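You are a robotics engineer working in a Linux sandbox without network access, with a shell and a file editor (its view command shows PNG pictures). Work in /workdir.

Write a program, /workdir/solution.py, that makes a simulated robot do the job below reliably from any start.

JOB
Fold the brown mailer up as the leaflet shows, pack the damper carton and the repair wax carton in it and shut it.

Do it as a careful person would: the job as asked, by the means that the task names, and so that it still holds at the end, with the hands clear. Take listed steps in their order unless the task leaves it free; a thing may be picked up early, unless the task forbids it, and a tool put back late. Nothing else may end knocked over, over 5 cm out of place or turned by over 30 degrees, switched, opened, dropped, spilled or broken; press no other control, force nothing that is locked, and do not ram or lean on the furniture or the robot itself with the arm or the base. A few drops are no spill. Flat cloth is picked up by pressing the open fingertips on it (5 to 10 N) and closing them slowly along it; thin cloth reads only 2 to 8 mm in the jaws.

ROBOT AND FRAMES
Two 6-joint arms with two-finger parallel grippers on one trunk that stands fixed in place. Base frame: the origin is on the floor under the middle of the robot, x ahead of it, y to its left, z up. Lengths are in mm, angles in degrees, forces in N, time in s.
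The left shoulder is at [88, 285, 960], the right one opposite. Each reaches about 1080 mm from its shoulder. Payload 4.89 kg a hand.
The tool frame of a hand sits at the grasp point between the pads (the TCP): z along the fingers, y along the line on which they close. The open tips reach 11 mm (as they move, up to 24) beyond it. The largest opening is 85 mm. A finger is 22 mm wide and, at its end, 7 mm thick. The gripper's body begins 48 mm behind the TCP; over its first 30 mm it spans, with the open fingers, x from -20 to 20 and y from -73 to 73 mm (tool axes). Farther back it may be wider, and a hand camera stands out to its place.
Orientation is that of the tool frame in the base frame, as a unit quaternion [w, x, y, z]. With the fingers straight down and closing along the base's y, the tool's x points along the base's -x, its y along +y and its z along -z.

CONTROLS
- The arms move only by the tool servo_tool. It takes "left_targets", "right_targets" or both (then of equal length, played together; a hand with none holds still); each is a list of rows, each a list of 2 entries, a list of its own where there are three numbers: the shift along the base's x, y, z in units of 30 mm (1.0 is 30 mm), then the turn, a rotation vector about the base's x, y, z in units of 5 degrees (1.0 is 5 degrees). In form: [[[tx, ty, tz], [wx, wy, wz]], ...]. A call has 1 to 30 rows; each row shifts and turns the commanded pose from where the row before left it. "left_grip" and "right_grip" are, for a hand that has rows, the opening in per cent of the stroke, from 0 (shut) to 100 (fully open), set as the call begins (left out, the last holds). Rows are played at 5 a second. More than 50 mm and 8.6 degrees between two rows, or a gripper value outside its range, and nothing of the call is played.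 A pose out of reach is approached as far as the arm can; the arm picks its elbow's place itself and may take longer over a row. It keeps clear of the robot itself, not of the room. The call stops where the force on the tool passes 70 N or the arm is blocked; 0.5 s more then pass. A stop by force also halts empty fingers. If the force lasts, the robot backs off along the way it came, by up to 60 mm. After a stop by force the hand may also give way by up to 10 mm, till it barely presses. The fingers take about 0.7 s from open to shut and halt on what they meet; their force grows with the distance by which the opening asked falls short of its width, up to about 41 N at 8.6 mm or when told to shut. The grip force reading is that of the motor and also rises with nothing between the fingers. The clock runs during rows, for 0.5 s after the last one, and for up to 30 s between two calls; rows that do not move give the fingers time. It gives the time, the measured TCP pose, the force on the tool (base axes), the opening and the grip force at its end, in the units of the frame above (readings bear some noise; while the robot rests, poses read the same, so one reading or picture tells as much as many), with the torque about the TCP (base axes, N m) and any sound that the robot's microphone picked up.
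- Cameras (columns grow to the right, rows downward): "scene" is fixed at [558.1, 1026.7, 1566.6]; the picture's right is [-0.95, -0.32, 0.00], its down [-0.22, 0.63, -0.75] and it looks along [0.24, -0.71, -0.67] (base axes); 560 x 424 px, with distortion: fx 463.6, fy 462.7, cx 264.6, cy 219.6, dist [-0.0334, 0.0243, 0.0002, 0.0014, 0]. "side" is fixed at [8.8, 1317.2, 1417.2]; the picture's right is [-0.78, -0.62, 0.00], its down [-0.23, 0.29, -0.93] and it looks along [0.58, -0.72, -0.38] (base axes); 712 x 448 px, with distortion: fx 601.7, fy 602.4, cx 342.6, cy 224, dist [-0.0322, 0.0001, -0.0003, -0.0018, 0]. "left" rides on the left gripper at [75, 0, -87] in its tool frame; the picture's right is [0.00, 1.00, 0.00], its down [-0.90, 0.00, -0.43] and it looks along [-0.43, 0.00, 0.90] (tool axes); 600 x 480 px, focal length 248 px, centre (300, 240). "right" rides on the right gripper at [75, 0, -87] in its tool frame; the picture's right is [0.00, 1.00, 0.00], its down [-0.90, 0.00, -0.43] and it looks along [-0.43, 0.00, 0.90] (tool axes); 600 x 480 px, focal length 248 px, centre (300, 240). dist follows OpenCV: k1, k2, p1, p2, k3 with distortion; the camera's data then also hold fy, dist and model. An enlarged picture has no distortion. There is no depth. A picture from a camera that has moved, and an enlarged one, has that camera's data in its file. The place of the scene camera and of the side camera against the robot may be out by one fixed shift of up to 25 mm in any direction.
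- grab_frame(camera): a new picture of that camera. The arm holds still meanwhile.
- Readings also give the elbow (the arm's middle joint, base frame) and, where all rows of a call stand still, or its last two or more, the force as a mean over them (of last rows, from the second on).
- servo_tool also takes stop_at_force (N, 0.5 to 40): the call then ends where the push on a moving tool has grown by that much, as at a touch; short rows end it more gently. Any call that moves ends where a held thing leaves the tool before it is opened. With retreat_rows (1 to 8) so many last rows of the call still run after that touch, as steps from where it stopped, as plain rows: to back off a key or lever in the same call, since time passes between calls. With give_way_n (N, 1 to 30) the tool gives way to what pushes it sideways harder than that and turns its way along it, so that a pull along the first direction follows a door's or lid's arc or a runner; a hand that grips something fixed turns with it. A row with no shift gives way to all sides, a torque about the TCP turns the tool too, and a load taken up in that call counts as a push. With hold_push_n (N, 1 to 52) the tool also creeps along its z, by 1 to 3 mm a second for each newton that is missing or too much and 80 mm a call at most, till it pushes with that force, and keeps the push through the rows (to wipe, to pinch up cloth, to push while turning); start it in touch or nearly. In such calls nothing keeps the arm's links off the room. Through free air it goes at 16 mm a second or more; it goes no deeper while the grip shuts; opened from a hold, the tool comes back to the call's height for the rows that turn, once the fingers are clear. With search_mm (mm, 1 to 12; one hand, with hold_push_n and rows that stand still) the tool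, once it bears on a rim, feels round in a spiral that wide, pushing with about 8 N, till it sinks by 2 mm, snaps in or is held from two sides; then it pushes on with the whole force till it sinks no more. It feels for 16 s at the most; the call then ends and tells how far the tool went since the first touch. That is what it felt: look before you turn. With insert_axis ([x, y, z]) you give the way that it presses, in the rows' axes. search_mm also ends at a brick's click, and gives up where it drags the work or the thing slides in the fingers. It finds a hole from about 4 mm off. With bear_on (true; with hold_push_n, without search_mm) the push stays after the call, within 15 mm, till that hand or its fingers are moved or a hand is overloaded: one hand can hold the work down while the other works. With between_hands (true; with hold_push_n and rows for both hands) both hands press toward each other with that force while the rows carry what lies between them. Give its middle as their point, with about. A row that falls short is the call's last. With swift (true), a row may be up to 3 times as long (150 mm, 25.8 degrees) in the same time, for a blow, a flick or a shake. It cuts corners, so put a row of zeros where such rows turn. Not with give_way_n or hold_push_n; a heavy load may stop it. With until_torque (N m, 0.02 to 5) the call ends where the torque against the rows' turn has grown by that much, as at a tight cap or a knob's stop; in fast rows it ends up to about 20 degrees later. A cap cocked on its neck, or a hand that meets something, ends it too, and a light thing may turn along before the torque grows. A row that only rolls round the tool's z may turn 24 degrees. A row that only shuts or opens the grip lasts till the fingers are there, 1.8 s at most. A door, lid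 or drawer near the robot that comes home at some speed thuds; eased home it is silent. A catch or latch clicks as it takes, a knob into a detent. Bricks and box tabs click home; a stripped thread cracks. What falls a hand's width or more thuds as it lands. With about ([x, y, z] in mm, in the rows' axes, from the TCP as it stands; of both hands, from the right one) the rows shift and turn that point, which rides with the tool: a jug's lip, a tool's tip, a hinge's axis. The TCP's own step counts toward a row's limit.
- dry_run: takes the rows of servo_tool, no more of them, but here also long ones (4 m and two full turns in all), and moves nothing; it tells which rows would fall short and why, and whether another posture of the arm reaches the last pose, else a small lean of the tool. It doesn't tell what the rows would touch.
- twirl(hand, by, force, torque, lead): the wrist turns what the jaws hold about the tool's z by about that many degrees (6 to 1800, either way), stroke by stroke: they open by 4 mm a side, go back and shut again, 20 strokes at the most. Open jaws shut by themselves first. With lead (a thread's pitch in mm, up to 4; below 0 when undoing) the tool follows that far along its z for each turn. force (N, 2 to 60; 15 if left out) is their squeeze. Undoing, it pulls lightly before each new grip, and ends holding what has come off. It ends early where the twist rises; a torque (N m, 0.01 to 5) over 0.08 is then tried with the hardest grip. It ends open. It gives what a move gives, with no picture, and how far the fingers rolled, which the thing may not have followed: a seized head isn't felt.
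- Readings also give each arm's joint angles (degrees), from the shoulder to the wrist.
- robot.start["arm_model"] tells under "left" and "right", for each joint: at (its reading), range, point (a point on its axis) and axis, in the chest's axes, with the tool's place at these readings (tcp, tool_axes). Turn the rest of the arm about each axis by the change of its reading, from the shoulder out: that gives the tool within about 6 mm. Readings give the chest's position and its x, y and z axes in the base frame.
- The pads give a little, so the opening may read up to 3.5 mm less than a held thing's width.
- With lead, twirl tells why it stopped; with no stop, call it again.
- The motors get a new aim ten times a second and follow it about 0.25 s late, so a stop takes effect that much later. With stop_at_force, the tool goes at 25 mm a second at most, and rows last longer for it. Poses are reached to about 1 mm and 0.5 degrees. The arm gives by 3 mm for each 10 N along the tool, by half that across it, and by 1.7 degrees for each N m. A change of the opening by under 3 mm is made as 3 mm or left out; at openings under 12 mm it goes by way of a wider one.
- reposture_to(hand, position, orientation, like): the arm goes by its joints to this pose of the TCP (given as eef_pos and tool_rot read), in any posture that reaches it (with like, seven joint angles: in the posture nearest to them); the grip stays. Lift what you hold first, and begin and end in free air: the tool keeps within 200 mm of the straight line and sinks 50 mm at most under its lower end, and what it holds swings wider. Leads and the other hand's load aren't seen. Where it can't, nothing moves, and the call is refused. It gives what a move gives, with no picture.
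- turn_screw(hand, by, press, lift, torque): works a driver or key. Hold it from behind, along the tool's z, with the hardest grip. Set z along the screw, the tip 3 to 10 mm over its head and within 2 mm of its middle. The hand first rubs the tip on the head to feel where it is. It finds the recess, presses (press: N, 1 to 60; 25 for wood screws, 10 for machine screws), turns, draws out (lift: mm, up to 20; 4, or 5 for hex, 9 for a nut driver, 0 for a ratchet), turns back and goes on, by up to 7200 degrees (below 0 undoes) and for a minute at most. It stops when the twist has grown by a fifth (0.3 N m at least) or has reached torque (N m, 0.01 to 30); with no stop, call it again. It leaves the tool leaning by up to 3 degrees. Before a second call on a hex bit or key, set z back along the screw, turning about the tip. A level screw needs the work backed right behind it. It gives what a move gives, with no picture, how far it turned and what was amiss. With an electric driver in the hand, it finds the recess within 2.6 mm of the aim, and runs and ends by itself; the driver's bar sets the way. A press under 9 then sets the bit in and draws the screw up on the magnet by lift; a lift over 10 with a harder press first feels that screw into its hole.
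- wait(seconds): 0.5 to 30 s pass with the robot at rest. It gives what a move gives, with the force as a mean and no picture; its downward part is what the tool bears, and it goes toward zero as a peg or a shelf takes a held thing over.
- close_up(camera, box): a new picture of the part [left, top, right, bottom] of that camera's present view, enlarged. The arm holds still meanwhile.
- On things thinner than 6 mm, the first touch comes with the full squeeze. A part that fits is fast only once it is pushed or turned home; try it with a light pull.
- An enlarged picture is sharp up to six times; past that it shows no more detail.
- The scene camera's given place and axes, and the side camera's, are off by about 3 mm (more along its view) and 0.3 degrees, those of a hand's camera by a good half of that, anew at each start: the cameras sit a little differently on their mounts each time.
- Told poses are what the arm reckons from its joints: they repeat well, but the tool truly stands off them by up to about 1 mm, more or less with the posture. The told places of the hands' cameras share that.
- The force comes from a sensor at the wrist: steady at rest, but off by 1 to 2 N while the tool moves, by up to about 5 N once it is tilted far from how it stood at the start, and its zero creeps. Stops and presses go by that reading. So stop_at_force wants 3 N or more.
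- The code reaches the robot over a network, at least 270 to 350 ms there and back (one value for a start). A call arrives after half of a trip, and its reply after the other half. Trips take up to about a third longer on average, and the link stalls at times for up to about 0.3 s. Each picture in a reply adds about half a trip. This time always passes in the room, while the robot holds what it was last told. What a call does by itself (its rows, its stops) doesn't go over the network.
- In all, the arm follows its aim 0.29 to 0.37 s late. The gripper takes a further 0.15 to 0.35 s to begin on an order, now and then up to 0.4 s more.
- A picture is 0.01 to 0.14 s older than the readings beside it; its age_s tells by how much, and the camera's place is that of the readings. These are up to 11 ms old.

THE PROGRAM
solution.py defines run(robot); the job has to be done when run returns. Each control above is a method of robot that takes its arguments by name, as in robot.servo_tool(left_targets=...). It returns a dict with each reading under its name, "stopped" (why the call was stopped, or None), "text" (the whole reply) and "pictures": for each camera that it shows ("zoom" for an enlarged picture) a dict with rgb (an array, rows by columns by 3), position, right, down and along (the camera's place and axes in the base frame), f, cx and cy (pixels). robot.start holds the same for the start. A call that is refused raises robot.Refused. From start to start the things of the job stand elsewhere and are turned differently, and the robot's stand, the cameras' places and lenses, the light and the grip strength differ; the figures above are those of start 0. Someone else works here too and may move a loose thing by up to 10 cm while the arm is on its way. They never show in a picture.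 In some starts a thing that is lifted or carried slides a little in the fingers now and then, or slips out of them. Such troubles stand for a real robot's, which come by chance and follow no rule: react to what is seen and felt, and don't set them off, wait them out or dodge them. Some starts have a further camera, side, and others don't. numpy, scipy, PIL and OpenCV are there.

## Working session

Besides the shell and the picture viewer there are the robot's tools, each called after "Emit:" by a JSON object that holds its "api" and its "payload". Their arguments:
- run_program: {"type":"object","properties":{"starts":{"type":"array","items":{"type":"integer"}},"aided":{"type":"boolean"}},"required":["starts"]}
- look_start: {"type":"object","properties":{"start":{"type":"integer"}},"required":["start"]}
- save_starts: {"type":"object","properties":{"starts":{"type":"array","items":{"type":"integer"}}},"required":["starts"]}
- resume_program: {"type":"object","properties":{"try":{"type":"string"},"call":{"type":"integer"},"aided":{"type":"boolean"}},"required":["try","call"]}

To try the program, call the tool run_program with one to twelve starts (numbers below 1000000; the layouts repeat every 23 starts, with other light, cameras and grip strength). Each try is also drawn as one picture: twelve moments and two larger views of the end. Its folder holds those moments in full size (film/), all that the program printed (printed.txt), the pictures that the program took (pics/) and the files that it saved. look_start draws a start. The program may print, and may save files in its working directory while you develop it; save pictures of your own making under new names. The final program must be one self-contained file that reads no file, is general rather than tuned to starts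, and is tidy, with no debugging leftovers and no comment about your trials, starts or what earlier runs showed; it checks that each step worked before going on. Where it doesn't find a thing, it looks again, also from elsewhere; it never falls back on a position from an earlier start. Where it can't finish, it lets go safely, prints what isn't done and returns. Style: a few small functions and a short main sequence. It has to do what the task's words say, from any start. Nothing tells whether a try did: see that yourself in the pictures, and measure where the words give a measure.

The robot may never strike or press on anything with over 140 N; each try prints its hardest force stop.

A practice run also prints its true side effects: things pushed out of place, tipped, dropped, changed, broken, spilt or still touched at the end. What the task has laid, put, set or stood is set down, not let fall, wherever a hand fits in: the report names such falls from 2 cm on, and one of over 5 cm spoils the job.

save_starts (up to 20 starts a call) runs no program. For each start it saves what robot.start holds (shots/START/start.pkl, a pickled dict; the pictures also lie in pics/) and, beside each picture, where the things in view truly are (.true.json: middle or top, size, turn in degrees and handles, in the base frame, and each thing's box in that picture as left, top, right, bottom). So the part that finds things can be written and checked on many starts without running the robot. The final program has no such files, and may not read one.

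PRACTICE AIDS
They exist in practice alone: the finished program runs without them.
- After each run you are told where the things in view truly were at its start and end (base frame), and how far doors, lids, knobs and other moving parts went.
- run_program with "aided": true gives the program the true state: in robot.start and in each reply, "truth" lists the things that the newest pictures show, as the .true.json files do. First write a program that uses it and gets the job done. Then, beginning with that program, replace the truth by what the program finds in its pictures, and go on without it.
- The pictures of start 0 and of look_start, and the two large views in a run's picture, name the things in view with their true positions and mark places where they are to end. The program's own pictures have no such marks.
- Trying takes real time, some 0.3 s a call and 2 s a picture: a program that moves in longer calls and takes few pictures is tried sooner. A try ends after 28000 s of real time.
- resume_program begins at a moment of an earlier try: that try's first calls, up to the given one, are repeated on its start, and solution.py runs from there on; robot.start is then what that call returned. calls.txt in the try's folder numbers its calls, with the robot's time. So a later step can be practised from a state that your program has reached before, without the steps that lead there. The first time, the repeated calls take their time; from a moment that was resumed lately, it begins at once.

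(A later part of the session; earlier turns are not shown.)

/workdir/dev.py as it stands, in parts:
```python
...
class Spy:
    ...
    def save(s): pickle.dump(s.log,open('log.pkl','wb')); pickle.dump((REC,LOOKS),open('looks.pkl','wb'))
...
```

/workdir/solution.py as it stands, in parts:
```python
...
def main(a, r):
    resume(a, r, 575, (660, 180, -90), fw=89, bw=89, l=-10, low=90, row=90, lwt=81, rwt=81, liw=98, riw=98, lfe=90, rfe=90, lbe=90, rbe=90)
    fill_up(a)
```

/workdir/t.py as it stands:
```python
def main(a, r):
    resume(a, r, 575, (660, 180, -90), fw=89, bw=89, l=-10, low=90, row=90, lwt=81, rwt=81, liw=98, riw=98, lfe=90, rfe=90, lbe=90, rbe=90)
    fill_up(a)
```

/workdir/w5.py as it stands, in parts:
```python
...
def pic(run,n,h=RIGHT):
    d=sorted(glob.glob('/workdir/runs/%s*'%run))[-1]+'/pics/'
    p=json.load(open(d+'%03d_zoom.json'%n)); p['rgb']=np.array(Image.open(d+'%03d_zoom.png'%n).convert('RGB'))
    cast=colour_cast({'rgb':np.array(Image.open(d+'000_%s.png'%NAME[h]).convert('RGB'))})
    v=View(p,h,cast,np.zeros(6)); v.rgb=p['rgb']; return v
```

Emit:
{"api": "resume_program", "payload": {"try": "061_start123", "call": 249, "aided": true}}

```text
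start 123: the program ran to its end; ended at 710 s after 67 calls; force stops 0; side effects: none; picture: runs/063_start123/film.png
truly, at the start (base frame, mm): brown mailer middle [723.0, 146.0, 741.0], turned -103.0 degrees; damper carton middle [864.0, -259.0, 761.0], turned 7.0 degrees; brown mailer inside top [727.0, 145.0, 743.0], turned -103.0 degrees; repair wax carton middle [854.0, -179.0, 760.0], turned 7.0 degrees; brown mailer left outer wall middle [751.0, 268.0, 741.0], turned to -0.0 degrees (shut 90.0, open 0.0); brown mailer left front ear middle [664.0, 277.0, 741.0], turned to -0.0 degrees (shut 90.0, open 0.0); brown mailer left wall top middle [759.0, 302.0, 741.0], turned to 0.0 degrees (shut 90.0, open 0.0); brown mailer left inner wall middle [766.0, 336.0, 741.0], turned to 0.0 degrees (shut 90.0, open 0.0); brown mailer front wall middle [638.0, 166.0, 741.0], turned to 0.0 degrees (shut 90.0, open 0.0); brown mailer left back ear middle [833.0, 239.0, 741.0], turned to 0.0 degrees (shut 90.0, open 0.0); brown mailer back wall middle [809.0, 127.0, 741.0], turned to -0.0 degrees (shut 90.0, open 0.0); brown mailer left lid wing middle [917.0, 210.0, 741.0], turned to 0.0 degrees (shut 90.0, open 0.0); brown mailer right front ear middle [613.0, 53.0, 741.0], turned to -0.0 degrees (shut 90.0, open 0.0); brown mailer right outer wall middle [696.0, 24.0, 741.0], turned to -0.0 degrees (shut 90.0, open 0.0); brown mailer lid middle [893.0, 108.0, 741.0], turned to -0.0 degrees (shut 90.0, open 0.0); brown mailer right back ear middle [782.0, 15.0, 741.0], turned to 0.0 degrees (shut 90.0, open 0.0)
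truly, at the end (base frame, mm): brown mailer middle [662.0, 180.0, 741.0], turned -90.0 degrees; damper carton middle [690.0, 177.0, 752.0], turned 87.0 degrees; brown mailer inside top [666.0, 180.0, 743.0], turned -90.0 degrees; repair wax carton middle [645.0, 176.0, 751.0], turned 89.0 degrees; brown mailer right lid wing middle [730.0, 74.0, 859.0], turned to 0.0 degrees (shut 90.0, open 0.0); brown mailer left lid wing middle [730.0, 285.0, 859.0], turned to 0.0 degrees (shut 90.0, open 0.0); brown mailer tuck flap middle [746.0, 180.0, 940.0], turned to 0.1 degrees (shut 90.0, open 0.0); brown mailer right wall top middle [662.0, 89.0, 805.0], turned to 80.7 degrees (shut 90.0, open 0.0); brown mailer left wall top middle [662.0, 270.0, 805.0], turned to 80.5 degrees (shut 90.0, open 0.0); brown mailer lid middle [730.0, 180.0, 858.0], turned to -10.6 degrees (shut 90.0, open 0.0); brown mailer right outer wall middle [662.0, 86.0, 773.0], turned to 89.6 degrees (shut 90.0, open 0.0); brown mailer left outer wall middle [662.0, 273.0, 773.0], turned to 89.6 degrees (shut 90.0, open 0.0); brown mailer right inner wall middle [662.0, 93.0, 775.0], turned to 98.5 degrees (shut 90.0, open 0.0); brown mailer right front ear middle [630.0, 90.0, 772.0], turned to 89.5 degrees (shut 90.0, open 0.0); brown mailer left inner wall middle [662.0, 266.0, 775.0], turned to 98.7 degrees (shut 90.0, open 0.0); brown mailer left front ear middle [630.0, 270.0, 772.0], turned to 89.5 degrees (shut 90.0, open 0.0)
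truly, parts that move: brown mailer left outer wall turns from 90 (shut) to 0 (open) degrees: -0 at the start, -0 to 90.1 on the way, 89.6 at the end; brown mailer left front ear turns from 90 (shut) to 0 (open) degrees: -0 at the start, -43.5 to 116.5 on the way, 89.5 at the end; brown mailer left wall top turns from 90 (shut) to 0 (open) degrees: 0 at the start, 0 to 99 on the way, 80.5 at the end; brown mailer left inner wall turns from 90 (shut) to 0 (open) degrees: 0 at the start, 0 to 108.1 on the way, 98.7 at the end; brown mailer front wall turns from 90 (shut) to 0 (open) degrees: 0 at the start, -10.6 to 151.1 on the way, 89.4 at the end; brown mailer left back ear turns from 90 (shut) to 0 (open) degrees: 0 at the start, -77.7 to 120.1 on the way, 89.5 at the end; brown mailer back wall turns from 90 (shut) to 0 (open) degrees: -0 at the start, -0.6 to 161.4 on the way, 89.3 at the end; brown mailer left lid wing turns from 90 (shut) to 0 (open) degrees: 0 at the start, 0 to 0 on the way, 0 at the end
```

```bash
cd /workdir
cut -c1-170 runs/063_start123/trace.txt | head -24; sed -n 205,232p runs/061_start123/calls.txt | tr '\n' ';'
```

```text
1 run lwt=80 rwt=81 l=-11 low=90 row=90 liw=99 lfe=90 riw=98 rfe=90
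2 run 
3 resume L(-195,-16,286)w40F-3,2,0 R(195,-17,287)w72F0,2,-1 dam:429,311,16 y98 t8 rep:359,195,20 y97 t0 M=1,1,1y0t0
4 resume 
5 resume 
6 look L(-195,-16,286)w40F-3,1,0 R(195,-17,287)w72F-1,2,-1 M=0,0,1y0t0
7 look 
8 look 
# 8 look err -1.1,1.2,-0.1 q0.76 l-11 lfe90 low90 lwt80 liw99 rfe90 row90 rwt81 riw98
# place [660. 180. -90.] 0
9 look L(-195,-16,286)w40F-3,1,0 R(195,-16,287)w72F0,2,-1 M=1,-1,1y0t0
10 look 
11 look 
# 11 look err -0.8,1.0,-0.1 q0.76 l-11 lfe90 low90 lwt80 liw99 rfe90 row90 rwt81 riw98
# 11 inbox damper None 
12 find_carton L(-545,-109,286)w40F-3,1,0 R(48,27,274)w72 lbe=90 fw=89 bw=89 M=-349,-94,1y0t0
13 find_carton 
14 find_carton L(-624,-322,286)w40F-3,1,0 R(41,8,273)w72 M=-427,-306,1y0t0 !right hand out of reach, approached as far as the arm can: row 6 (row 6: joint 3 at its end (1
15 find_carton 
# 15 damper [ 972. -247.    8.] err 0.6,1.8,-2.8 y-0.3 t8
16 pick L(239,-661,286)w40F-1,-3,0 R(-1,0,56)w72 M=251,-464,1y82t0
17 pick 
18 pick L(244,-661,286)w40F-2,-3,0 R(-1,0,8)w72 M=254,-464,1y83t0
19 pick L(244,-661,286)w40F-2,-3,0 R(-1,0,8)w47F-1,0,2 
205 488.7 s servo_tool;206 490.8 s servo_tool;207 494.2 s servo_tool;208 494.6 s close_up;209 495.0 s close_up;210 497.3 s servo_tool;211 497.8 s close_up;212 498.3 s close_up;213 501.8 s servo_tool;214 502.1 s close_up;215 504.2 s servo_tool;216 504.5 s close_up;217 507.3 s servo_tool;218 507.6 s close_up;219 514.6 s servo_tool;220 515.8 s servo_tool;221 519.4 s servo_tool;222 519.8 s close_up;223 520.3 s close_up;224 524.4 s servo_tool;225 524.8 s close_up;226 527.8 s servo_tool;227 528.2 s close_up;228 531.0 s servo_tool;229 533.2 s servo_tool;230 535.0 s servo_tool;231 535.3 s close_up;232 537.7 s servo_tool;
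```

Emit:
{"api": "resume_program", "payload": {"try": "061_start123", "call": 221, "aided": true}}

```text
start 123: the program ran to its end; ended at 680 s after 83 calls; force stops 0; side effects: none; picture: runs/064_start123/film.png
truly, at the start (base frame, mm): brown mailer middle [723.0, 146.0, 741.0], turned -103.0 degrees; damper carton middle [864.0, -259.0, 761.0], turned 7.0 degrees; brown mailer inside top [727.0, 145.0, 743.0], turned -103.0 degrees; repair wax carton middle [854.0, -179.0, 760.0], turned 7.0 degrees; brown mailer left outer wall middle [751.0, 268.0, 741.0], turned to -0.0 degrees (shut 90.0, open 0.0); brown mailer left front ear middle [664.0, 277.0, 741.0], turned to -0.0 degrees (shut 90.0, open 0.0); brown mailer left wall top middle [759.0, 302.0, 741.0], turned to 0.0 degrees (shut 90.0, open 0.0); brown mailer left inner wall middle [766.0, 336.0, 741.0], turned to 0.0 degrees (shut 90.0, open 0.0); brown mailer front wall middle [638.0, 166.0, 741.0], turned to 0.0 degrees (shut 90.0, open 0.0); brown mailer left back ear middle [833.0, 239.0, 741.0], turned to 0.0 degrees (shut 90.0, open 0.0); brown mailer back wall middle [809.0, 127.0, 741.0], turned to -0.0 degrees (shut 90.0, open 0.0); brown mailer left lid wing middle [917.0, 210.0, 741.0], turned to 0.0 degrees (shut 90.0, open 0.0); brown mailer right front ear middle [613.0, 53.0, 741.0], turned to -0.0 degrees (shut 90.0, open 0.0); brown mailer right outer wall middle [696.0, 24.0, 741.0], turned to -0.0 degrees (shut 90.0, open 0.0); brown mailer lid middle [893.0, 108.0, 741.0], turned to -0.0 degrees (shut 90.0, open 0.0); brown mailer right back ear middle [782.0, 15.0, 741.0], turned to 0.0 degrees (shut 90.0, open 0.0)
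truly, at the end (base frame, mm): brown mailer middle [662.0, 179.0, 741.0], turned -90.0 degrees; damper carton middle [693.0, 178.0, 752.0], turned 90.0 degrees; brown mailer inside top [666.0, 179.0, 743.0], turned -90.0 degrees; repair wax carton middle [647.0, 176.0, 751.0], turned 90.0 degrees; brown mailer right lid wing middle [730.0, 74.0, 859.0], turned to 0.0 degrees (shut 90.0, open 0.0); brown mailer left lid wing middle [730.0, 285.0, 859.0], turned to 0.0 degrees (shut 90.0, open 0.0); brown mailer tuck flap middle [746.0, 179.0, 940.0], turned to 0.1 degrees (shut 90.0, open 0.0); brown mailer right wall top middle [662.0, 89.0, 805.0], turned to 80.7 degrees (shut 90.0, open 0.0); brown mailer left wall top middle [662.0, 270.0, 805.0], turned to 80.5 degrees (shut 90.0, open 0.0); brown mailer lid middle [730.0, 179.0, 858.0], turned to -10.6 degrees (shut 90.0, open 0.0); brown mailer right outer wall middle [662.0, 86.0, 773.0], turned to 89.6 degrees (shut 90.0, open 0.0); brown mailer left outer wall middle [662.0, 273.0, 773.0], turned to 89.6 degrees (shut 90.0, open 0.0); brown mailer right inner wall middle [662.0, 93.0, 775.0], turned to 98.5 degrees (shut 90.0, open 0.0); brown mailer right front ear middle [630.0, 89.0, 772.0], turned to 89.5 degrees (shut 90.0, open 0.0); brown mailer left inner wall middle [662.0, 266.0, 775.0], turned to 98.7 degrees (shut 90.0, open 0.0); brown mailer left front ear middle [630.0, 270.0, 772.0], turned to 89.5 degrees (shut 90.0, open 0.0)
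truly, parts that move: brown mailer left outer wall turns from 90 (shut) to 0 (open) degrees: -0 at the start, -0 to 90.1 on the way, 89.6 at the end; brown mailer left front ear turns from 90 (shut) to 0 (open) degrees: -0 at the start, -43.5 to 116.5 on the way, 89.5 at the end; brown mailer left wall top turns from 90 (shut) to 0 (open) degrees: 0 at the start, 0 to 99 on the way, 80.5 at the end; brown mailer left inner wall turns from 90 (shut) to 0 (open) degrees: 0 at the start, 0 to 108.1 on the way, 98.7 at the end; brown mailer front wall turns from 90 (shut) to 0 (open) degrees: 0 at the start, -10.6 to 151.1 on the way, 89.4 at the end; brown mailer left back ear turns from 90 (shut) to 0 (open) degrees: 0 at the start, -77.7 to 120.1 on the way, 89.5 at the end; brown mailer back wall turns from 90 (shut) to 0 (open) degrees: -0 at the start, -0.6 to 161.4 on the way, 89.3 at the end; brown mailer left lid wing turns from 90 (shut) to 0 (open) degrees: 0 at the start, 0 to 0 on the way, 0 at the end
```

```bash
cd /workdir && cp main.py solution.py && : > t.py; D=$(ls -d runs/064*); grep -E "pick|drag|make_room|put_in|^# .*(damper|repair)" $D/trace.txt | sed -E 's/L\([^)]*\)w[0-9]+(F[-0-9,]+)?//; s/M=[^ ]+//' | grep -vE "^[0-9]+ [a-z_]+ *$" | cut -c1-130 | head -40
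```

```text
# 11 inbox damper None 
# 15 damper [ 860. -230.    7.] err 0.4,-0.7,-4.2 y-0.7 t0
16 pick  R(-1,0,56)w72 
18 pick  R(0,0,24)w72 
19 pick  R(0,0,123)w72 
20 make_room  R(47,28,274)w72 
22 drag  R(-1,0,75) 
23 drag  R(-1,0,32) 
24 drag  R(-1,0,32)F0,0,7 
25 drag  R(39,1,32)F-3,1,5 dam:38,2,21 y94 t0 
26 drag  R(40,-10,149) dam:39,1,21 y94 t0 rep:-50,-6,20 y97 t0 
# 29 inbox damper None 
# 31 damper [ 862. -268.    3.] err 1.2,0.9,-7.4 y-0.8 t0
32 pick  R(-1,0,56)w72 
34 pick  R(-1,0,13)w72 
35 pick  R(-1,0,13)w47F0,0,2 
36 pick  R(0,0,59)w47 dam:3,0,67 y181 t0 
37 put_in  R(235,-9,62)w47 dam:236,-9,71 y179 t16 rbe=90 
40 put_in  R(0,-1,51)w47 dam:0,-2,61 y179 t16 
41 put_in  R(0,1,21)w47 dam:1,1,30 y179 t16 
42 put_in  R(0,1,21)w53 dam:4,1,12 y180 t0 
43 put_in  R(0,-13,132)w53 
# 46 inbox damper (array([665., 179.,  89.]), 3) err 1.2,2.7,0.9 y-1.4 t0
52 drag  R(1,3,75) 
53 drag  R(2,3,23) dam:4,2,12 y180 t0 
54 drag  R(1,3,23)F1,-2,7 
55 drag  R(-1,34,24)F0,-4,7 dam:2,31,12 y180 t0 
56 drag  R(0,25,141) dam:2,31,13 y180 t0 
# 61 inbox damper (array([693., 173.,  93.]), 4) err 0.3,-4.8,1.5 y3.5 t0
# 64 inbox repair None 
# 68 repair [ 854. -178.    7.] err 0.2,2.1,-1.7 y0.2 t0
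69 pick  R(-1,1,55)w60 
71 pick  R(-1,1,14)w60 
72 pick  R(-1,1,14)w36 rep:0,0,21 y181 t0 
73 pick  R(0,1,59)w36 rep:1,0,65 y181 t0 
74 put_in  R(236,-26,60)w36 rep:235,-26,66 y180 t16 
77 put_in  R(1,-18,51)w36 rep:0,-18,58 y180 t16 
78 put_in  R(1,-16,21)w36 rep:1,-16,28 y180 t16 
79 put_in  R(1,-16,21)w41 rep:4,-16,11 y180 t0 
80 put_in  R(1,-30,131)w41 
```

```bash
cd /workdir && cmp main.py solution.py && echo same && grep -nE "truth|open\(|pickle|imwrite|print\(" solution.py; awk 'length>120' solution.py; wc -l solution.py
```

```text
same
243:def footprint(solids):
463:    blank = cv2.dilate(footprint(mailer_solids(a.mailer)), np.ones((3, 3))) > 0
529:    return (footprint(solids) * np.maximum(30 - a.room, 0) ** 2).sum() / 50
917:    beyond = (view.plan(kind, carton["foot"]) < 0.5) | (footprint(mailer_solids(a.mailer)) > 0)
922:        own, needed = [footprint(carton_solids({**carton, "x": x, "y": y, "size": np.add(carton["size"], more)}))
1020:            print(f"A snag, trying to {what}: {snag}")
1102:            print(f"A snag, trying to pack the {name}: {snag}")
1157:        print(f"Stopped: {why}. Not done: {', '.join(to_do)}.")
1157 solution.py
```

Emit:
{"api": "run_program", "payload": {"starts": [207,208,209,211,212,213,214]}}

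```text
start 207: the program ran to its end; ended at 777 s after 345 calls; force stops 0; side effects: none; picture: runs/065_start207/film.png
truly, at the start (base frame, mm): brown mailer middle [696.0, 297.0, 741.0], turned -98.0 degrees; damper carton middle [871.0, -158.0, 761.0], turned 136.0 degrees; brown mailer inside top [700.0, 296.0, 743.0], turned -98.0 degrees; repair wax carton middle [816.0, -216.0, 760.0], turned 136.0 degrees; brown mailer front wall middle [610.0, 310.0, 741.0], turned to 0.0 degrees (shut 90.0, open 0.0); brown mailer right front ear middle [594.0, 196.0, 741.0], turned to -0.0 degrees (shut 90.0, open 0.0); brown mailer right outer wall middle [678.0, 173.0, 741.0], turned to -0.0 degrees (shut 90.0, open 0.0); brown mailer left front ear middle [627.0, 423.0, 741.0], turned to -0.0 degrees (shut 90.0, open 0.0); brown mailer right wall top middle [673.0, 139.0, 741.0], turned to 0.0 degrees (shut 90.0, open 0.0); brown mailer right inner wall middle [668.0, 105.0, 741.0], turned to 0.0 degrees (shut 90.0, open 0.0); brown mailer left outer wall middle [714.0, 421.0, 741.0], turned to -0.0 degrees (shut 90.0, open 0.0); brown mailer back wall middle [784.0, 284.0, 741.0], turned to -0.0 degrees (shut 90.0, open 0.0); brown mailer right back ear middle [766.0, 171.0, 741.0], turned to 0.0 degrees (shut 90.0, open 0.0); brown mailer left wall top middle [720.0, 455.0, 741.0], turned to 0.0 degrees (shut 90.0, open 0.0); brown mailer left back ear middle [799.0, 398.0, 741.0], turned to 0.0 degrees (shut 90.0, open 0.0); brown mailer left inner wall middle [724.0, 489.0, 741.0], turned to 0.0 degrees (shut 90.0, open 0.0)
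truly, at the end (base frame, mm): brown mailer middle [664.0, 181.0, 741.0], turned -90.0 degrees; damper carton middle [695.0, 184.0, 752.0], turned -90.0 degrees; brown mailer inside top [668.0, 181.0, 743.0], turned -90.0 degrees; repair wax carton middle [647.0, 179.0, 751.0], turned 91.0 degrees; brown mailer right wall top middle [665.0, 90.0, 805.0], turned to 80.8 degrees (shut 90.0, open 0.0); brown mailer left wall top middle [664.0, 271.0, 805.0], turned to 81.0 degrees (shut 90.0, open 0.0); brown mailer right lid wing middle [666.0, 99.0, 779.0], turned to 91.3 degrees (shut 90.0, open 0.0); brown mailer left lid wing middle [664.0, 262.0, 780.0], turned to 91.9 degrees (shut 90.0, open 0.0); brown mailer right outer wall middle [665.0, 87.0, 773.0], turned to 89.6 degrees (shut 90.0, open 0.0); brown mailer left outer wall middle [664.0, 274.0, 773.0], turned to 89.6 degrees (shut 90.0, open 0.0); brown mailer right inner wall middle [665.0, 94.0, 775.0], turned to 98.4 degrees (shut 90.0, open 0.0); brown mailer right front ear middle [633.0, 90.0, 772.0], turned to 89.5 degrees (shut 90.0, open 0.0); brown mailer left inner wall middle [664.0, 267.0, 775.0], turned to 98.3 degrees (shut 90.0, open 0.0); brown mailer left front ear middle [632.0, 270.0, 772.0], turned to 89.5 degrees (shut 90.0, open 0.0); brown mailer left back ear middle [694.0, 271.0, 771.0], turned to 89.5 degrees (shut 90.0, open 0.0); brown mailer right back ear middle [696.0, 91.0, 771.0], turned to 89.5 degrees (shut 90.0, open 0.0)
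truly, parts that move: brown mailer front wall turns from 90 (shut) to 0 (open) degrees: 0 at the start, -10.8 to 153.9 on the way, 89.2 at the end; brown mailer right front ear turns from 90 (shut) to 0 (open) degrees: -0 at the start, -53.2 to 116.9 on the way, 89.5 at the end; brown mailer right outer wall turns from 90 (shut) to 0 (open) degrees: -0 at the start, -0.6 to 90.2 on the way, 89.6 at the end; brown mailer left front ear turns from 90 (shut) to 0 (open) degrees: -0 at the start, -53.2 to 113.4 on the way, 89.5 at the end; brown mailer right wall top turns from 90 (shut) to 0 (open) degrees: 0 at the start, 0 to 99 on the way, 80.8 at the end; brown mailer right inner wall turns from 90 (shut) to 0 (open) degrees: 0 at the start, 0 to 108.4 on the way, 98.4 at the end; brown mailer left outer wall turns from 90 (shut) to 0 (open) degrees: -0 at the start, -0 to 90.3 on the way, 89.6 at the end; brown mailer back wall turns from 90 (shut) to 0 (open) degrees: -0 at the start, -0.6 to 160.9 on the way, 91.2 at the end

start 208: the program ran to its end; ended at 848 s after 357 calls; force stops 0; side effects: none; picture: runs/065_start208/film.png
truly, at the start (base frame, mm): brown mailer middle [758.0, 210.0, 741.0], turned -114.0 degrees; damper carton middle [665.0, -166.0, 761.0], turned -60.0 degrees; brown mailer inside top [762.0, 208.0, 743.0], turned -114.0 degrees; repair wax carton middle [734.0, -126.0, 760.0], turned -60.0 degrees; spares board middle [693.0, -150.0, 746.0], turned -60.0 degrees; brown mailer left front ear middle [726.0, 350.0, 741.0], turned to -0.0 degrees (shut 90.0, open 0.0); brown mailer right inner wall middle [679.0, 33.0, 741.0], turned to 0.0 degrees (shut 90.0, open 0.0); brown mailer front wall middle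 [678.0, 246.0, 741.0], turned to 0.0 degrees (shut 90.0, open 0.0); brown mailer right wall top middle [693.0, 64.0, 741.0], turned to 0.0 degrees (shut 90.0, open 0.0); brown mailer left outer wall middle [809.0, 324.0, 741.0], turned to -0.0 degrees (shut 90.0, open 0.0); brown mailer left wall top middle [824.0, 356.0, 741.0], turned to 0.0 degrees (shut 90.0, open 0.0); brown mailer right back ear middle [791.0, 70.0, 741.0], turned to 0.0 degrees (shut 90.0, open 0.0); brown mailer right outer wall middle [707.0, 96.0, 741.0], turned to -0.0 degrees (shut 90.0, open 0.0); brown mailer right front ear middle [632.0, 140.0, 741.0], turned to -0.0 degrees (shut 90.0, open 0.0); brown mailer left inner wall middle [838.0, 387.0, 741.0], turned to 0.0 degrees (shut 90.0, open 0.0); brown mailer right lid wing middle [875.0, 42.0, 741.0], turned to 0.0 degrees (shut 90.0, open 0.0)
truly, at the end (base frame, mm): brown mailer middle [665.0, 181.0, 741.0], turned -91.0 degrees; damper carton middle [694.0, 182.0, 752.0], turned -93.0 degrees; brown mailer inside top [669.0, 181.0, 743.0], turned -91.0 degrees; repair wax carton middle [645.0, 180.0, 751.0], turned -91.0 degrees; brown mailer left wall top middle [667.0, 271.0, 805.0], turned to 81.6 degrees (shut 90.0, open 0.0); brown mailer right wall top middle [664.0, 91.0, 805.0], turned to 81.1 degrees (shut 90.0, open 0.0); brown mailer left lid wing middle [667.0, 262.0, 780.0], turned to 91.2 degrees (shut 90.0, open 0.0); brown mailer left outer wall middle [667.0, 274.0, 773.0], turned to 89.6 degrees (shut 90.0, open 0.0); brown mailer right lid wing middle [665.0, 99.0, 780.0], turned to 91.3 degrees (shut 90.0, open 0.0); brown mailer right outer wall middle [664.0, 87.0, 773.0], turned to 89.6 degrees (shut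 90.0, open 0.0); brown mailer left front ear middle [635.0, 271.0, 772.0], turned to 89.5 degrees (shut 90.0, open 0.0); brown mailer left inner wall middle [667.0, 267.0, 775.0], turned to 97.7 degrees (shut 90.0, open 0.0); brown mailer right inner wall middle [664.0, 94.0, 775.0], turned to 98.2 degrees (shut 90.0, open 0.0); brown mailer right front ear middle [632.0, 91.0, 772.0], turned to 89.5 degrees (shut 90.0, open 0.0); brown mailer left back ear middle [698.0, 270.0, 771.0], turned to 89.5 degrees (shut 90.0, open 0.0); brown mailer right back ear middle [695.0, 90.0, 771.0], turned to 89.5 degrees (shut 90.0, open 0.0)
truly, parts that move: brown mailer left front ear turns from 90 (shut) to 0 (open) degrees: -0 at the start, -33 to 115.4 on the way, 89.5 at the end; brown mailer right inner wall turns from 90 (shut) to 0 (open) degrees: 0 at the start, 0 to 107.6 on the way, 98.2 at the end; brown mailer front wall turns from 90 (shut) to 0 (open) degrees: 0 at the start, -12.2 to 148.4 on the way, 89.3 at the end; brown mailer right wall top turns from 90 (shut) to 0 (open) degrees: 0 at the start, 0 to 99 on the way, 81.1 at the end; brown mailer left outer wall turns from 90 (shut) to 0 (open) degrees: -0 at the start, -0 to 90.3 on the way, 89.6 at the end; brown mailer left wall top turns from 90 (shut) to 0 (open) degrees: 0 at the start, 0 to 99.1 on the way, 81.6 at the end; brown mailer right back ear turns from 90 (shut) to 0 (open) degrees: 0 at the start, -78.5 to 123 on the way, 89.5 at the end; brown mailer right outer wall turns from 90 (shut) to 0 (open) degrees: -0 at the start, -0 to 90.4 on the way, 89.6 at the end

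start 209: the program ran to its end; ended at 807 s after 348 calls; force stops 0; side effects: none; picture: runs/065_start209/film.png
truly, at the start (base frame, mm): brown mailer middle [752.0, 47.0, 741.0], turned -77.0 degrees; damper carton middle [800.0, -305.0, 761.0], turned 87.0 degrees; brown mailer inside top [756.0, 48.0, 743.0], turned -77.0 degrees; repair wax carton middle [720.0, -300.0, 760.0], turned 87.0 degrees; brown mailer left front ear middle [641.0, 139.0, 741.0], turned to -0.0 degrees (shut 90.0, open 0.0); brown mailer front wall middle [667.0, 26.0, 741.0], turned to 0.0 degrees (shut 90.0, open 0.0); brown mailer left outer wall middle [723.0, 168.0, 741.0], turned to -0.0 degrees (shut 90.0, open 0.0); brown mailer left wall top middle [715.0, 202.0, 741.0], turned to 0.0 degrees (shut 90.0, open 0.0); brown mailer left inner wall middle [708.0, 236.0, 741.0], turned to 0.0 degrees (shut 90.0, open 0.0); brown mailer right front ear middle [694.0, -85.0, 741.0], turned to -0.0 degrees (shut 90.0, open 0.0); spares board middle [768.0, -303.0, 746.0], turned 87.0 degrees; brown mailer left back ear middle [810.0, 178.0, 741.0], turned to 0.0 degrees (shut 90.0, open 0.0); brown mailer back wall middle [838.0, 67.0, 741.0], turned to -0.0 degrees (shut 90.0, open 0.0); brown mailer right outer wall middle [781.0, -75.0, 741.0], turned to -0.0 degrees (shut 90.0, open 0.0); brown mailer right inner wall middle [797.0, -142.0, 741.0], turned to 0.0 degrees (shut 90.0, open 0.0); brown mailer right wall top middle [789.0, -109.0, 741.0], turned to 0.0 degrees (shut 90.0, open 0.0)
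truly, at the end (base frame, mm): brown mailer middle [714.0, 181.0, 741.0], turned -90.0 degrees; damper carton middle [745.0, 180.0, 752.0], turned 90.0 degrees; brown mailer inside top [718.0, 181.0, 743.0], turned -90.0 degrees; repair wax carton middle [697.0, 176.0, 751.0], turned 91.0 degrees; brown mailer left wall top middle [714.0, 271.0, 805.0], turned to 82.9 degrees (shut 90.0, open 0.0); brown mailer right wall top middle [715.0, 90.0, 805.0], turned to 80.7 degrees (shut 90.0, open 0.0); brown mailer left lid wing middle [715.0, 262.0, 779.0], turned to 91.4 degrees (shut 90.0, open 0.0); brown mailer left outer wall middle [714.0, 274.0, 773.0], turned to 89.6 degrees (shut 90.0, open 0.0); brown mailer left inner wall middle [714.0, 267.0, 774.0], turned to 96.4 degrees (shut 90.0, open 0.0); brown mailer left front ear middle [682.0, 270.0, 772.0], turned to 89.5 degrees (shut 90.0, open 0.0); brown mailer right lid wing middle [716.0, 99.0, 779.0], turned to 91.2 degrees (shut 90.0, open 0.0); brown mailer right outer wall middle [715.0, 87.0, 773.0], turned to 89.6 degrees (shut 90.0, open 0.0); brown mailer right inner wall middle [715.0, 94.0, 775.0], turned to 98.6 degrees (shut 90.0, open 0.0); brown mailer right front ear middle [683.0, 90.0, 772.0], turned to 89.5 degrees (shut 90.0, open 0.0); brown mailer left back ear middle [744.0, 271.0, 771.0], turned to 89.5 degrees (shut 90.0, open 0.0); brown mailer right back ear middle [746.0, 91.0, 771.0], turned to 89.5 degrees (shut 90.0, open 0.0)
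truly, parts that move: brown mailer left front ear turns from 90 (shut) to 0 (open) degrees: -0 at the start, -52.3 to 116.9 on the way, 89.5 at the end; brown mailer front wall turns from 90 (shut) to 0 (open) degrees: 0 at the start, -10.7 to 153.3 on the way, 89.2 at the end; brown mailer left outer wall turns from 90 (shut) to 0 (open) degrees: -0 at the start, -0 to 90.4 on the way, 89.6 at the end; brown mailer left wall top turns from 90 (shut) to 0 (open) degrees: 0 at the start, 0 to 99.2 on the way, 82.9 at the end; brown mailer left inner wall turns from 90 (shut) to 0 (open) degrees: 0 at the start, 0 to 108.3 on the way, 96.4 at the end; brown mailer right front ear turns from 90 (shut) to 0 (open) degrees: -0 at the start, -52.3 to 114.5 on the way, 89.5 at the end; brown mailer left back ear turns from 90 (shut) to 0 (open) degrees: 0 at the start, -77.4 to 122.2 on the way, 89.5 at the end; brown mailer back wall turns from 90 (shut) to 0 (open) degrees: -0 at the start, -0.5 to 161.4 on the way, 91.2 at the end

start 211: the program ran to its end; ended at 1142 s after 499 calls; force stops 0; side effects: none; picture: runs/065_start211/film.png
truly, at the start (base frame, mm): brown mailer middle [678.0, 264.0, 741.0], turned -86.0 degrees; damper carton middle [870.0, -144.0, 761.0], turned 158.0 degrees; brown mailer inside top [682.0, 264.0, 743.0], turned -86.0 degrees; repair wax carton middle [840.0, -218.0, 760.0], turned 158.0 degrees; brown mailer left wall top middle [667.0, 424.0, 741.0], turned to 0.0 degrees (shut 90.0, open 0.0); brown mailer left inner wall middle [665.0, 458.0, 741.0], turned to 0.0 degrees (shut 90.0, open 0.0); brown mailer left outer wall middle [669.0, 389.0, 741.0], turned to -0.0 degrees (shut 90.0, open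 0.0); brown mailer left front ear middle [584.0, 373.0, 741.0], turned to -0.0 degrees (shut 90.0, open 0.0); brown mailer left back ear middle [757.0, 385.0, 741.0], turned to 0.0 degrees (shut 90.0, open 0.0); brown mailer front wall middle [590.0, 258.0, 741.0], turned to -0.0 degrees (shut 90.0, open 0.0); brown mailer back wall middle [766.0, 270.0, 741.0], turned to -0.0 degrees (shut 90.0, open 0.0); brown mailer left lid wing middle [845.0, 381.0, 741.0], turned to 0.0 degrees (shut 90.0, open 0.0); brown mailer right inner wall middle [691.0, 70.0, 741.0], turned to 0.0 degrees (shut 90.0, open 0.0); brown mailer right wall top middle [689.0, 105.0, 741.0], turned to 0.0 degrees (shut 90.0, open 0.0); brown mailer right front ear middle [599.0, 143.0, 741.0], turned to -0.0 degrees (shut 90.0, open 0.0); brown mailer lid middle [852.0, 276.0, 741.0], turned to -0.0 degrees (shut 90.0, open 0.0)
truly, at the end (base frame, mm): brown mailer middle [663.0, 180.0, 741.0], turned -90.0 degrees; damper carton middle [691.0, 179.0, 752.0], turned -93.0 degrees; brown mailer inside top [667.0, 180.0, 743.0], turned -90.0 degrees; repair wax carton middle [642.0, 182.0, 751.0], turned 89.0 degrees; brown mailer right wall top middle [663.0, 90.0, 805.0], turned to 80.9 degrees (shut 90.0, open 0.0); brown mailer left wall top middle [662.0, 270.0, 805.0], turned to 82.0 degrees (shut 90.0, open 0.0); brown mailer right lid wing middle [664.0, 99.0, 780.0], turned to 91.1 degrees (shut 90.0, open 0.0); brown mailer left lid wing middle [663.0, 262.0, 780.0], turned to 91.0 degrees (shut 90.0, open 0.0); brown mailer right outer wall middle [663.0, 87.0, 773.0], turned to 89.6 degrees (shut 90.0, open 0.0); brown mailer left outer wall middle [662.0, 274.0, 773.0], turned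 to 89.6 degrees (shut 90.0, open 0.0); brown mailer right inner wall middle [663.0, 94.0, 775.0], turned to 98.4 degrees (shut 90.0, open 0.0); brown mailer right front ear middle [631.0, 90.0, 772.0], turned to 89.5 degrees (shut 90.0, open 0.0); brown mailer left inner wall middle [662.0, 267.0, 774.0], turned to 97.3 degrees (shut 90.0, open 0.0); brown mailer left front ear middle [631.0, 270.0, 772.0], turned to 89.5 degrees (shut 90.0, open 0.0); brown mailer right back ear middle [694.0, 90.0, 771.0], turned to 89.5 degrees (shut 90.0, open 0.0); brown mailer left back ear middle [693.0, 270.0, 771.0], turned to 89.5 degrees (shut 90.0, open 0.0)
truly, parts that move: brown mailer left wall top turns from 90 (shut) to 0 (open) degrees: 0 at the start, 0 to 98.9 on the way, 82 at the end; brown mailer left inner wall turns from 90 (shut) to 0 (open) degrees: 0 at the start, 0 to 108.3 on the way, 97.3 at the end; brown mailer left outer wall turns from 90 (shut) to 0 (open) degrees: -0 at the start, -0 to 90.2 on the way, 89.6 at the end; brown mailer left front ear turns from 90 (shut) to 0 (open) degrees: -0 at the start, -35.8 to 114.6 on the way, 89.5 at the end; brown mailer left back ear turns from 90 (shut) to 0 (open) degrees: 0 at the start, -75.6 to 117.9 on the way, 89.5 at the end; brown mailer front wall turns from 90 (shut) to 0 (open) degrees: -0 at the start, -9.5 to 149.1 on the way, 89.4 at the end; brown mailer back wall turns from 90 (shut) to 0 (open) degrees: -0 at the start, -0.5 to 161.2 on the way, 91 at the end; brown mailer left lid wing turns from 90 (shut) to 0 (open) degrees: 0 at the start, 0 to 157.6 on the way, 91 at the end

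start 212: the program ran to its end; ended at 831 s after 348 calls; force stops 0; side effects: none; picture: runs/065_start212/film.png
truly, at the start (base frame, mm): brown mailer middle [726.0, 61.0, 741.0], turned -61.0 degrees; damper carton middle [783.0, -276.0, 761.0], turned 121.0 degrees; brown mailer inside top [729.0, 63.0, 743.0], turned -61.0 degrees; repair wax carton middle [714.0, -317.0, 760.0], turned 121.0 degrees; brown mailer left front ear middle [595.0, 120.0, 741.0], turned to -0.0 degrees (shut 90.0, open 0.0); brown mailer left outer wall middle [666.0, 170.0, 741.0], turned to -0.0 degrees (shut 90.0, open 0.0); brown mailer left wall top middle [649.0, 201.0, 741.0], turned to 0.0 degrees (shut 90.0, open 0.0); brown mailer left inner wall middle [633.0, 231.0, 741.0], turned to 0.0 degrees (shut 90.0, open 0.0); brown mailer front wall middle [649.0, 19.0, 741.0], turned to 0.0 degrees (shut 90.0, open 0.0); brown mailer left back ear middle [747.0, 203.0, 741.0], turned to 0.0 degrees (shut 90.0, open 0.0); spares board middle [755.0, -292.0, 746.0], turned 121.0 degrees; brown mailer back wall middle [803.0, 103.0, 741.0], turned to -0.0 degrees (shut 90.0, open 0.0); brown mailer left lid wing middle [829.0, 237.0, 741.0], turned to 0.0 degrees (shut 90.0, open 0.0); brown mailer right front ear middle [705.0, -82.0, 741.0], turned to -0.0 degrees (shut 90.0, open 0.0); brown mailer right outer wall middle [786.0, -49.0, 741.0], turned to -0.0 degrees (shut 90.0, open 0.0); brown mailer lid middle [879.0, 144.0, 741.0], turned to -0.0 degrees (shut 90.0, open 0.0)
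truly, at the end (base frame, mm): brown mailer middle [662.0, 181.0, 741.0], turned -89.0 degrees; damper carton middle [693.0, 181.0, 752.0], turned 91.0 degrees; brown mailer inside top [666.0, 181.0, 743.0], turned -89.0 degrees; repair wax carton middle [646.0, 177.0, 751.0], turned 92.0 degrees; brown mailer left wall top middle [661.0, 271.0, 805.0], turned to 80.9 degrees (shut 90.0, open 0.0); brown mailer right wall top middle [663.0, 90.0, 805.0], turned to 80.7 degrees (shut 90.0, open 0.0); brown mailer left lid wing middle [662.0, 262.0, 780.0], turned to 91.3 degrees (shut 90.0, open 0.0); brown mailer left outer wall middle [661.0, 274.0, 773.0], turned to 89.6 degrees (shut 90.0, open 0.0); brown mailer right lid wing middle [664.0, 99.0, 780.0], turned to 91.1 degrees (shut 90.0, open 0.0); brown mailer right outer wall middle [663.0, 87.0, 773.0], turned to 89.6 degrees (shut 90.0, open 0.0); brown mailer left inner wall middle [661.0, 267.0, 775.0], turned to 98.4 degrees (shut 90.0, open 0.0); brown mailer left front ear middle [629.0, 270.0, 772.0], turned to 89.5 degrees (shut 90.0, open 0.0); brown mailer right front ear middle [632.0, 90.0, 772.0], turned to 89.5 degrees (shut 90.0, open 0.0); brown mailer right inner wall middle [663.0, 94.0, 775.0], turned to 98.5 degrees (shut 90.0, open 0.0); brown mailer left back ear middle [691.0, 271.0, 771.0], turned to 89.5 degrees (shut 90.0, open 0.0); brown mailer right back ear middle [694.0, 91.0, 771.0], turned to 89.5 degrees (shut 90.0, open 0.0)
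truly, parts that move: brown mailer left front ear turns from 90 (shut) to 0 (open) degrees: -0 at the start, -34.2 to 117.5 on the way, 89.5 at the end; brown mailer left outer wall turns from 90 (shut) to 0 (open) degrees: -0 at the start, -0 to 90.1 on the way, 89.6 at the end; brown mailer left wall top turns from 90 (shut) to 0 (open) degrees: 0 at the start, 0 to 98.8 on the way, 80.9 at the end; brown mailer left inner wall turns from 90 (shut) to 0 (open) degrees: 0 at the start, 0 to 108.3 on the way, 98.4 at the end; brown mailer front wall turns from 90 (shut) to 0 (open) degrees: 0 at the start, -11.4 to 148.7 on the way, 89.3 at the end; brown mailer left back ear turns from 90 (shut) to 0 (open) degrees: 0 at the start, -76.5 to 119.5 on the way, 89.5 at the end; brown mailer back wall turns from 90 (shut) to 0 (open) degrees: -0 at the start, -0.4 to 161.3 on the way, 91.1 at the end; brown mailer left lid wing turns from 90 (shut) to 0 (open) degrees: 0 at the start, 0 to 158.1 on the way, 91.3 at the end

start 213: the program ran to its end; ended at 795 s after 346 calls; force stops 0; side effects: none; picture: runs/065_start213/film.png
truly, at the start (base frame, mm): brown mailer middle [757.0, 228.0, 741.0], turned -123.0 degrees; damper carton middle [752.0, -182.0, 761.0], turned 114.0 degrees; brown mailer inside top [760.0, 226.0, 743.0], turned -123.0 degrees; repair wax carton middle [679.0, -214.0, 760.0], turned 114.0 degrees; brown mailer left front ear middle [747.0, 372.0, 741.0], turned to -0.0 degrees (shut 90.0, open 0.0); brown mailer front wall middle [684.0, 277.0, 741.0], turned to 0.0 degrees (shut 90.0, open 0.0); brown mailer left outer wall middle [825.0, 333.0, 741.0], turned to -0.0 degrees (shut 90.0, open 0.0);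 brown mailer left wall top middle [845.0, 362.0, 741.0], turned to 0.0 degrees (shut 90.0, open 0.0); brown mailer left inner wall middle [863.0, 391.0, 741.0], turned to 0.0 degrees (shut 90.0, open 0.0); brown mailer right front ear middle [621.0, 180.0, 741.0], turned to -0.0 degrees (shut 90.0, open 0.0); brown mailer left back ear middle [892.0, 277.0, 741.0], turned to 0.0 degrees (shut 90.0, open 0.0); brown mailer right outer wall middle [688.0, 124.0, 741.0], turned to -0.0 degrees (shut 90.0, open 0.0); brown mailer back wall middle [831.0, 180.0, 741.0], turned to -0.0 degrees (shut 90.0, open 0.0); brown mailer right wall top middle [669.0, 95.0, 741.0], turned to 0.0 degrees (shut 90.0, open 0.0)
truly, at the end (base frame, mm): brown mailer middle [664.0, 181.0, 741.0], turned -89.0 degrees; damper carton middle [694.0, 182.0, 752.0], turned 92.0 degrees; brown mailer inside top [668.0, 181.0, 743.0], turned -89.0 degrees; repair wax carton middle [646.0, 177.0, 751.0], turned 91.0 degrees; brown mailer right wall top middle [665.0, 90.0, 805.0], turned to 80.7 degrees (shut 90.0, open 0.0); brown mailer left wall top middle [663.0, 271.0, 805.0], turned to 81.1 degrees (shut 90.0, open 0.0); brown mailer right lid wing middle [666.0, 99.0, 779.0], turned to 90.2 degrees (shut 90.0, open 0.0); brown mailer right outer wall middle [665.0, 87.0, 773.0], turned to 89.6 degrees (shut 90.0, open 0.0); brown mailer left lid wing middle [664.0, 261.0, 779.0], turned to 93.1 degrees (shut 90.0, open 0.0); brown mailer left outer wall middle [663.0, 274.0, 773.0], turned to 89.6 degrees (shut 90.0, open 0.0); brown mailer right front ear middle [633.0, 90.0, 772.0], turned to 89.5 degrees (shut 90.0, open 0.0); brown mailer right inner wall middle [665.0, 94.0,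 775.0], turned to 98.5 degrees (shut 90.0, open 0.0); brown mailer left inner wall middle [663.0, 267.0, 775.0], turned to 98.2 degrees (shut 90.0, open 0.0); brown mailer left front ear middle [631.0, 270.0, 772.0], turned to 89.5 degrees (shut 90.0, open 0.0); brown mailer left back ear middle [694.0, 271.0, 771.0], turned to 89.5 degrees (shut 90.0, open 0.0); brown mailer right back ear middle [696.0, 91.0, 771.0], turned to 89.5 degrees (shut 90.0, open 0.0)
truly, parts that move: brown mailer left front ear turns from 90 (shut) to 0 (open) degrees: -0 at the start, -62.4 to 117 on the way, 89.5 at the end; brown mailer front wall turns from 90 (shut) to 0 (open) degrees: 0 at the start, -11.3 to 156.4 on the way, 89.3 at the end; brown mailer left outer wall turns from 90 (shut) to 0 (open) degrees: -0 at the start, -0 to 90.2 on the way, 89.6 at the end; brown mailer left wall top turns from 90 (shut) to 0 (open) degrees: 0 at the start, 0 to 99 on the way, 81.1 at the end; brown mailer left inner wall turns from 90 (shut) to 0 (open) degrees: 0 at the start, 0 to 107.5 on the way, 98.2 at the end; brown mailer right front ear turns from 90 (shut) to 0 (open) degrees: -0 at the start, -62.4 to 116.9 on the way, 89.5 at the end; brown mailer left back ear turns from 90 (shut) to 0 (open) degrees: 0 at the start, -75.8 to 119.7 on the way, 89.5 at the end; brown mailer right outer wall turns from 90 (shut) to 0 (open) degrees: -0 at the start, -0 to 90.3 on the way, 89.6 at the end

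start 214: the program ran to its end; ended at 853 s after 357 calls; force stops 0; side effects: none; picture: runs/065_start214/film.png
truly, at the start (base frame, mm): brown mailer middle [775.0, 204.0, 741.0], turned -126.0 degrees; damper carton middle [780.0, -50.0, 761.0], turned 143.0 degrees; brown mailer inside top [778.0, 202.0, 743.0], turned -126.0 degrees; repair wax carton middle [732.0, -114.0, 760.0], turned 143.0 degrees; spares board middle [761.0, -75.0, 746.0], turned 143.0 degrees; brown mailer right inner wall middle [662.0, 46.0, 741.0], turned to 0.0 degrees (shut 90.0, open 0.0); brown mailer right wall top middle [682.0, 74.0, 741.0], turned to 0.0 degrees (shut 90.0, open 0.0); brown mailer front wall middle [704.0, 255.0, 741.0], turned to 0.0 degrees (shut 90.0, open 0.0); brown mailer right front ear middle [638.0, 161.0, 741.0], turned to -0.0 degrees (shut 90.0, open 0.0); brown mailer right back ear middle [779.0, 60.0, 741.0], turned to 0.0 degrees (shut 90.0, open 0.0); brown mailer right outer wall middle [702.0, 102.0, 741.0], turned to -0.0 degrees (shut 90.0, open 0.0); brown mailer left front ear middle [772.0, 348.0, 741.0], turned to -0.0 degrees (shut 90.0, open 0.0); brown mailer right lid wing middle [856.0, 16.0, 741.0], turned to 0.0 degrees (shut 90.0, open 0.0); brown mailer left outer wall middle [848.0, 305.0, 741.0], turned to -0.0 degrees (shut 90.0, open 0.0); brown mailer left wall top middle [868.0, 334.0, 741.0], turned to 0.0 degrees (shut 90.0, open 0.0); brown mailer back wall middle [847.0, 153.0, 741.0], turned to -0.0 degrees (shut 90.0, open 0.0)
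truly, at the end (base frame, mm): brown mailer middle [665.0, 236.0, 741.0], turned -89.0 degrees; damper carton middle [694.0, 237.0, 752.0], turned 91.0 degrees; brown mailer inside top [669.0, 236.0, 743.0], turned -89.0 degrees; repair wax carton middle [647.0, 235.0, 751.0], turned 91.0 degrees; brown mailer right wall top middle [665.0, 146.0, 805.0], turned to 80.9 degrees (shut 90.0, open 0.0); brown mailer left wall top middle [664.0, 326.0, 805.0], turned to 80.9 degrees (shut 90.0, open 0.0); brown mailer right lid wing middle [666.0, 155.0, 780.0], turned to 92.7 degrees (shut 90.0, open 0.0); brown mailer left lid wing middle [664.0, 317.0, 780.0], turned to 92.2 degrees (shut 90.0, open 0.0); brown mailer right outer wall middle [665.0, 142.0, 773.0], turned to 89.6 degrees (shut 90.0, open 0.0); brown mailer left outer wall middle [664.0, 329.0, 773.0], turned to 89.6 degrees (shut 90.0, open 0.0); brown mailer right inner wall middle [665.0, 149.0, 775.0], turned to 98.4 degrees (shut 90.0, open 0.0); brown mailer right front ear middle [634.0, 145.0, 772.0], turned to 89.5 degrees (shut 90.0, open 0.0); brown mailer left inner wall middle [664.0, 322.0, 775.0], turned to 98.3 degrees (shut 90.0, open 0.0); brown mailer left front ear middle [632.0, 326.0, 772.0], turned to 89.5 degrees (shut 90.0, open 0.0); brown mailer left back ear middle [695.0, 326.0, 771.0], turned to 89.5 degrees (shut 90.0, open 0.0); brown mailer right back ear middle [696.0, 146.0, 771.0], turned to 89.5 degrees (shut 90.0, open 0.0)
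truly, parts that move: brown mailer right inner wall turns from 90 (shut) to 0 (open) degrees: 0 at the start, 0 to 109.3 on the way, 98.4 at the end; brown mailer right wall top turns from 90 (shut) to 0 (open) degrees: 0 at the start, 0 to 99.4 on the way, 80.9 at the end; brown mailer front wall turns from 90 (shut) to 0 (open) degrees: 0 at the start, -12.5 to 158.5 on the way, 89.3 at the end; brown mailer right front ear turns from 90 (shut) to 0 (open) degrees: -0 at the start, -69.5 to 116.8 on the way, 89.5 at the end; brown mailer right back ear turns from 90 (shut) to 0 (open) degrees: 0 at the start, -78.3 to 123.8 on the way, 89.5 at the end; brown mailer right outer wall turns from 90 (shut) to 0 (open) degrees: -0 at the start, -0 to 90.4 on the way, 89.6 at the end; brown mailer left front ear turns from 90 (shut) to 0 (open) degrees: -0 at the start, -69.5 to 116.3 on the way, 89.5 at the end; brown mailer right lid wing turns from 90 (shut) to 0 (open) degrees: 0 at the start, 0 to 160.7 on the way, 92.7 at the end
```

```bash
cd /workdir
python3 - <<'EOF'
import glob
from PIL import Image
ds=['062_start135','062_start136','062_start137']+['065_start%d'%s for s in (207,208,209,211,212,213,214)]
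W=Image.new('RGB',(5*310,2*235))
for k,d in enumerate(ds):
    f=sorted(glob.glob('runs/%s/film/*.png'%d))[-1]; W.paste(Image.open(f).convert('RGB').resize((310,235),Image.LANCZOS),(310*(k%5),235*(k//5)))
W.save('m2.png')
EOF
ls runs/065_start211/pics/*.png | sed 's/.*\///;s/_zoom.png//' | tr '\n' ' '; cat runs/065_start211/printed.txt
```

```text
000_left.png 000_right.png 000_scene.png 000_side.png 002 003 006 007 009 010 013 014 017 018 020 022 030 031 034 035 054 056 058 059 079 080 084 085 101 102 106 107 125 126 130 131 149 150 153 154 174 175 178 179 202 203 206 207 223 224 227 228 252 253 255 256 258 260 262 269 275 276 279 280 291 292 295 296 307 308 311 312 323 324 326 327 339 340 342 343 355 356 358 359 371 372 374 375 387 388 390 391 402 403 406 407 418 419 421 422 434 435 437 438 450 451 453 454 456 458 460 466 473 474 476 477 495 496 498 499 517 518 520 521 535 536 538 539 555 556 
```

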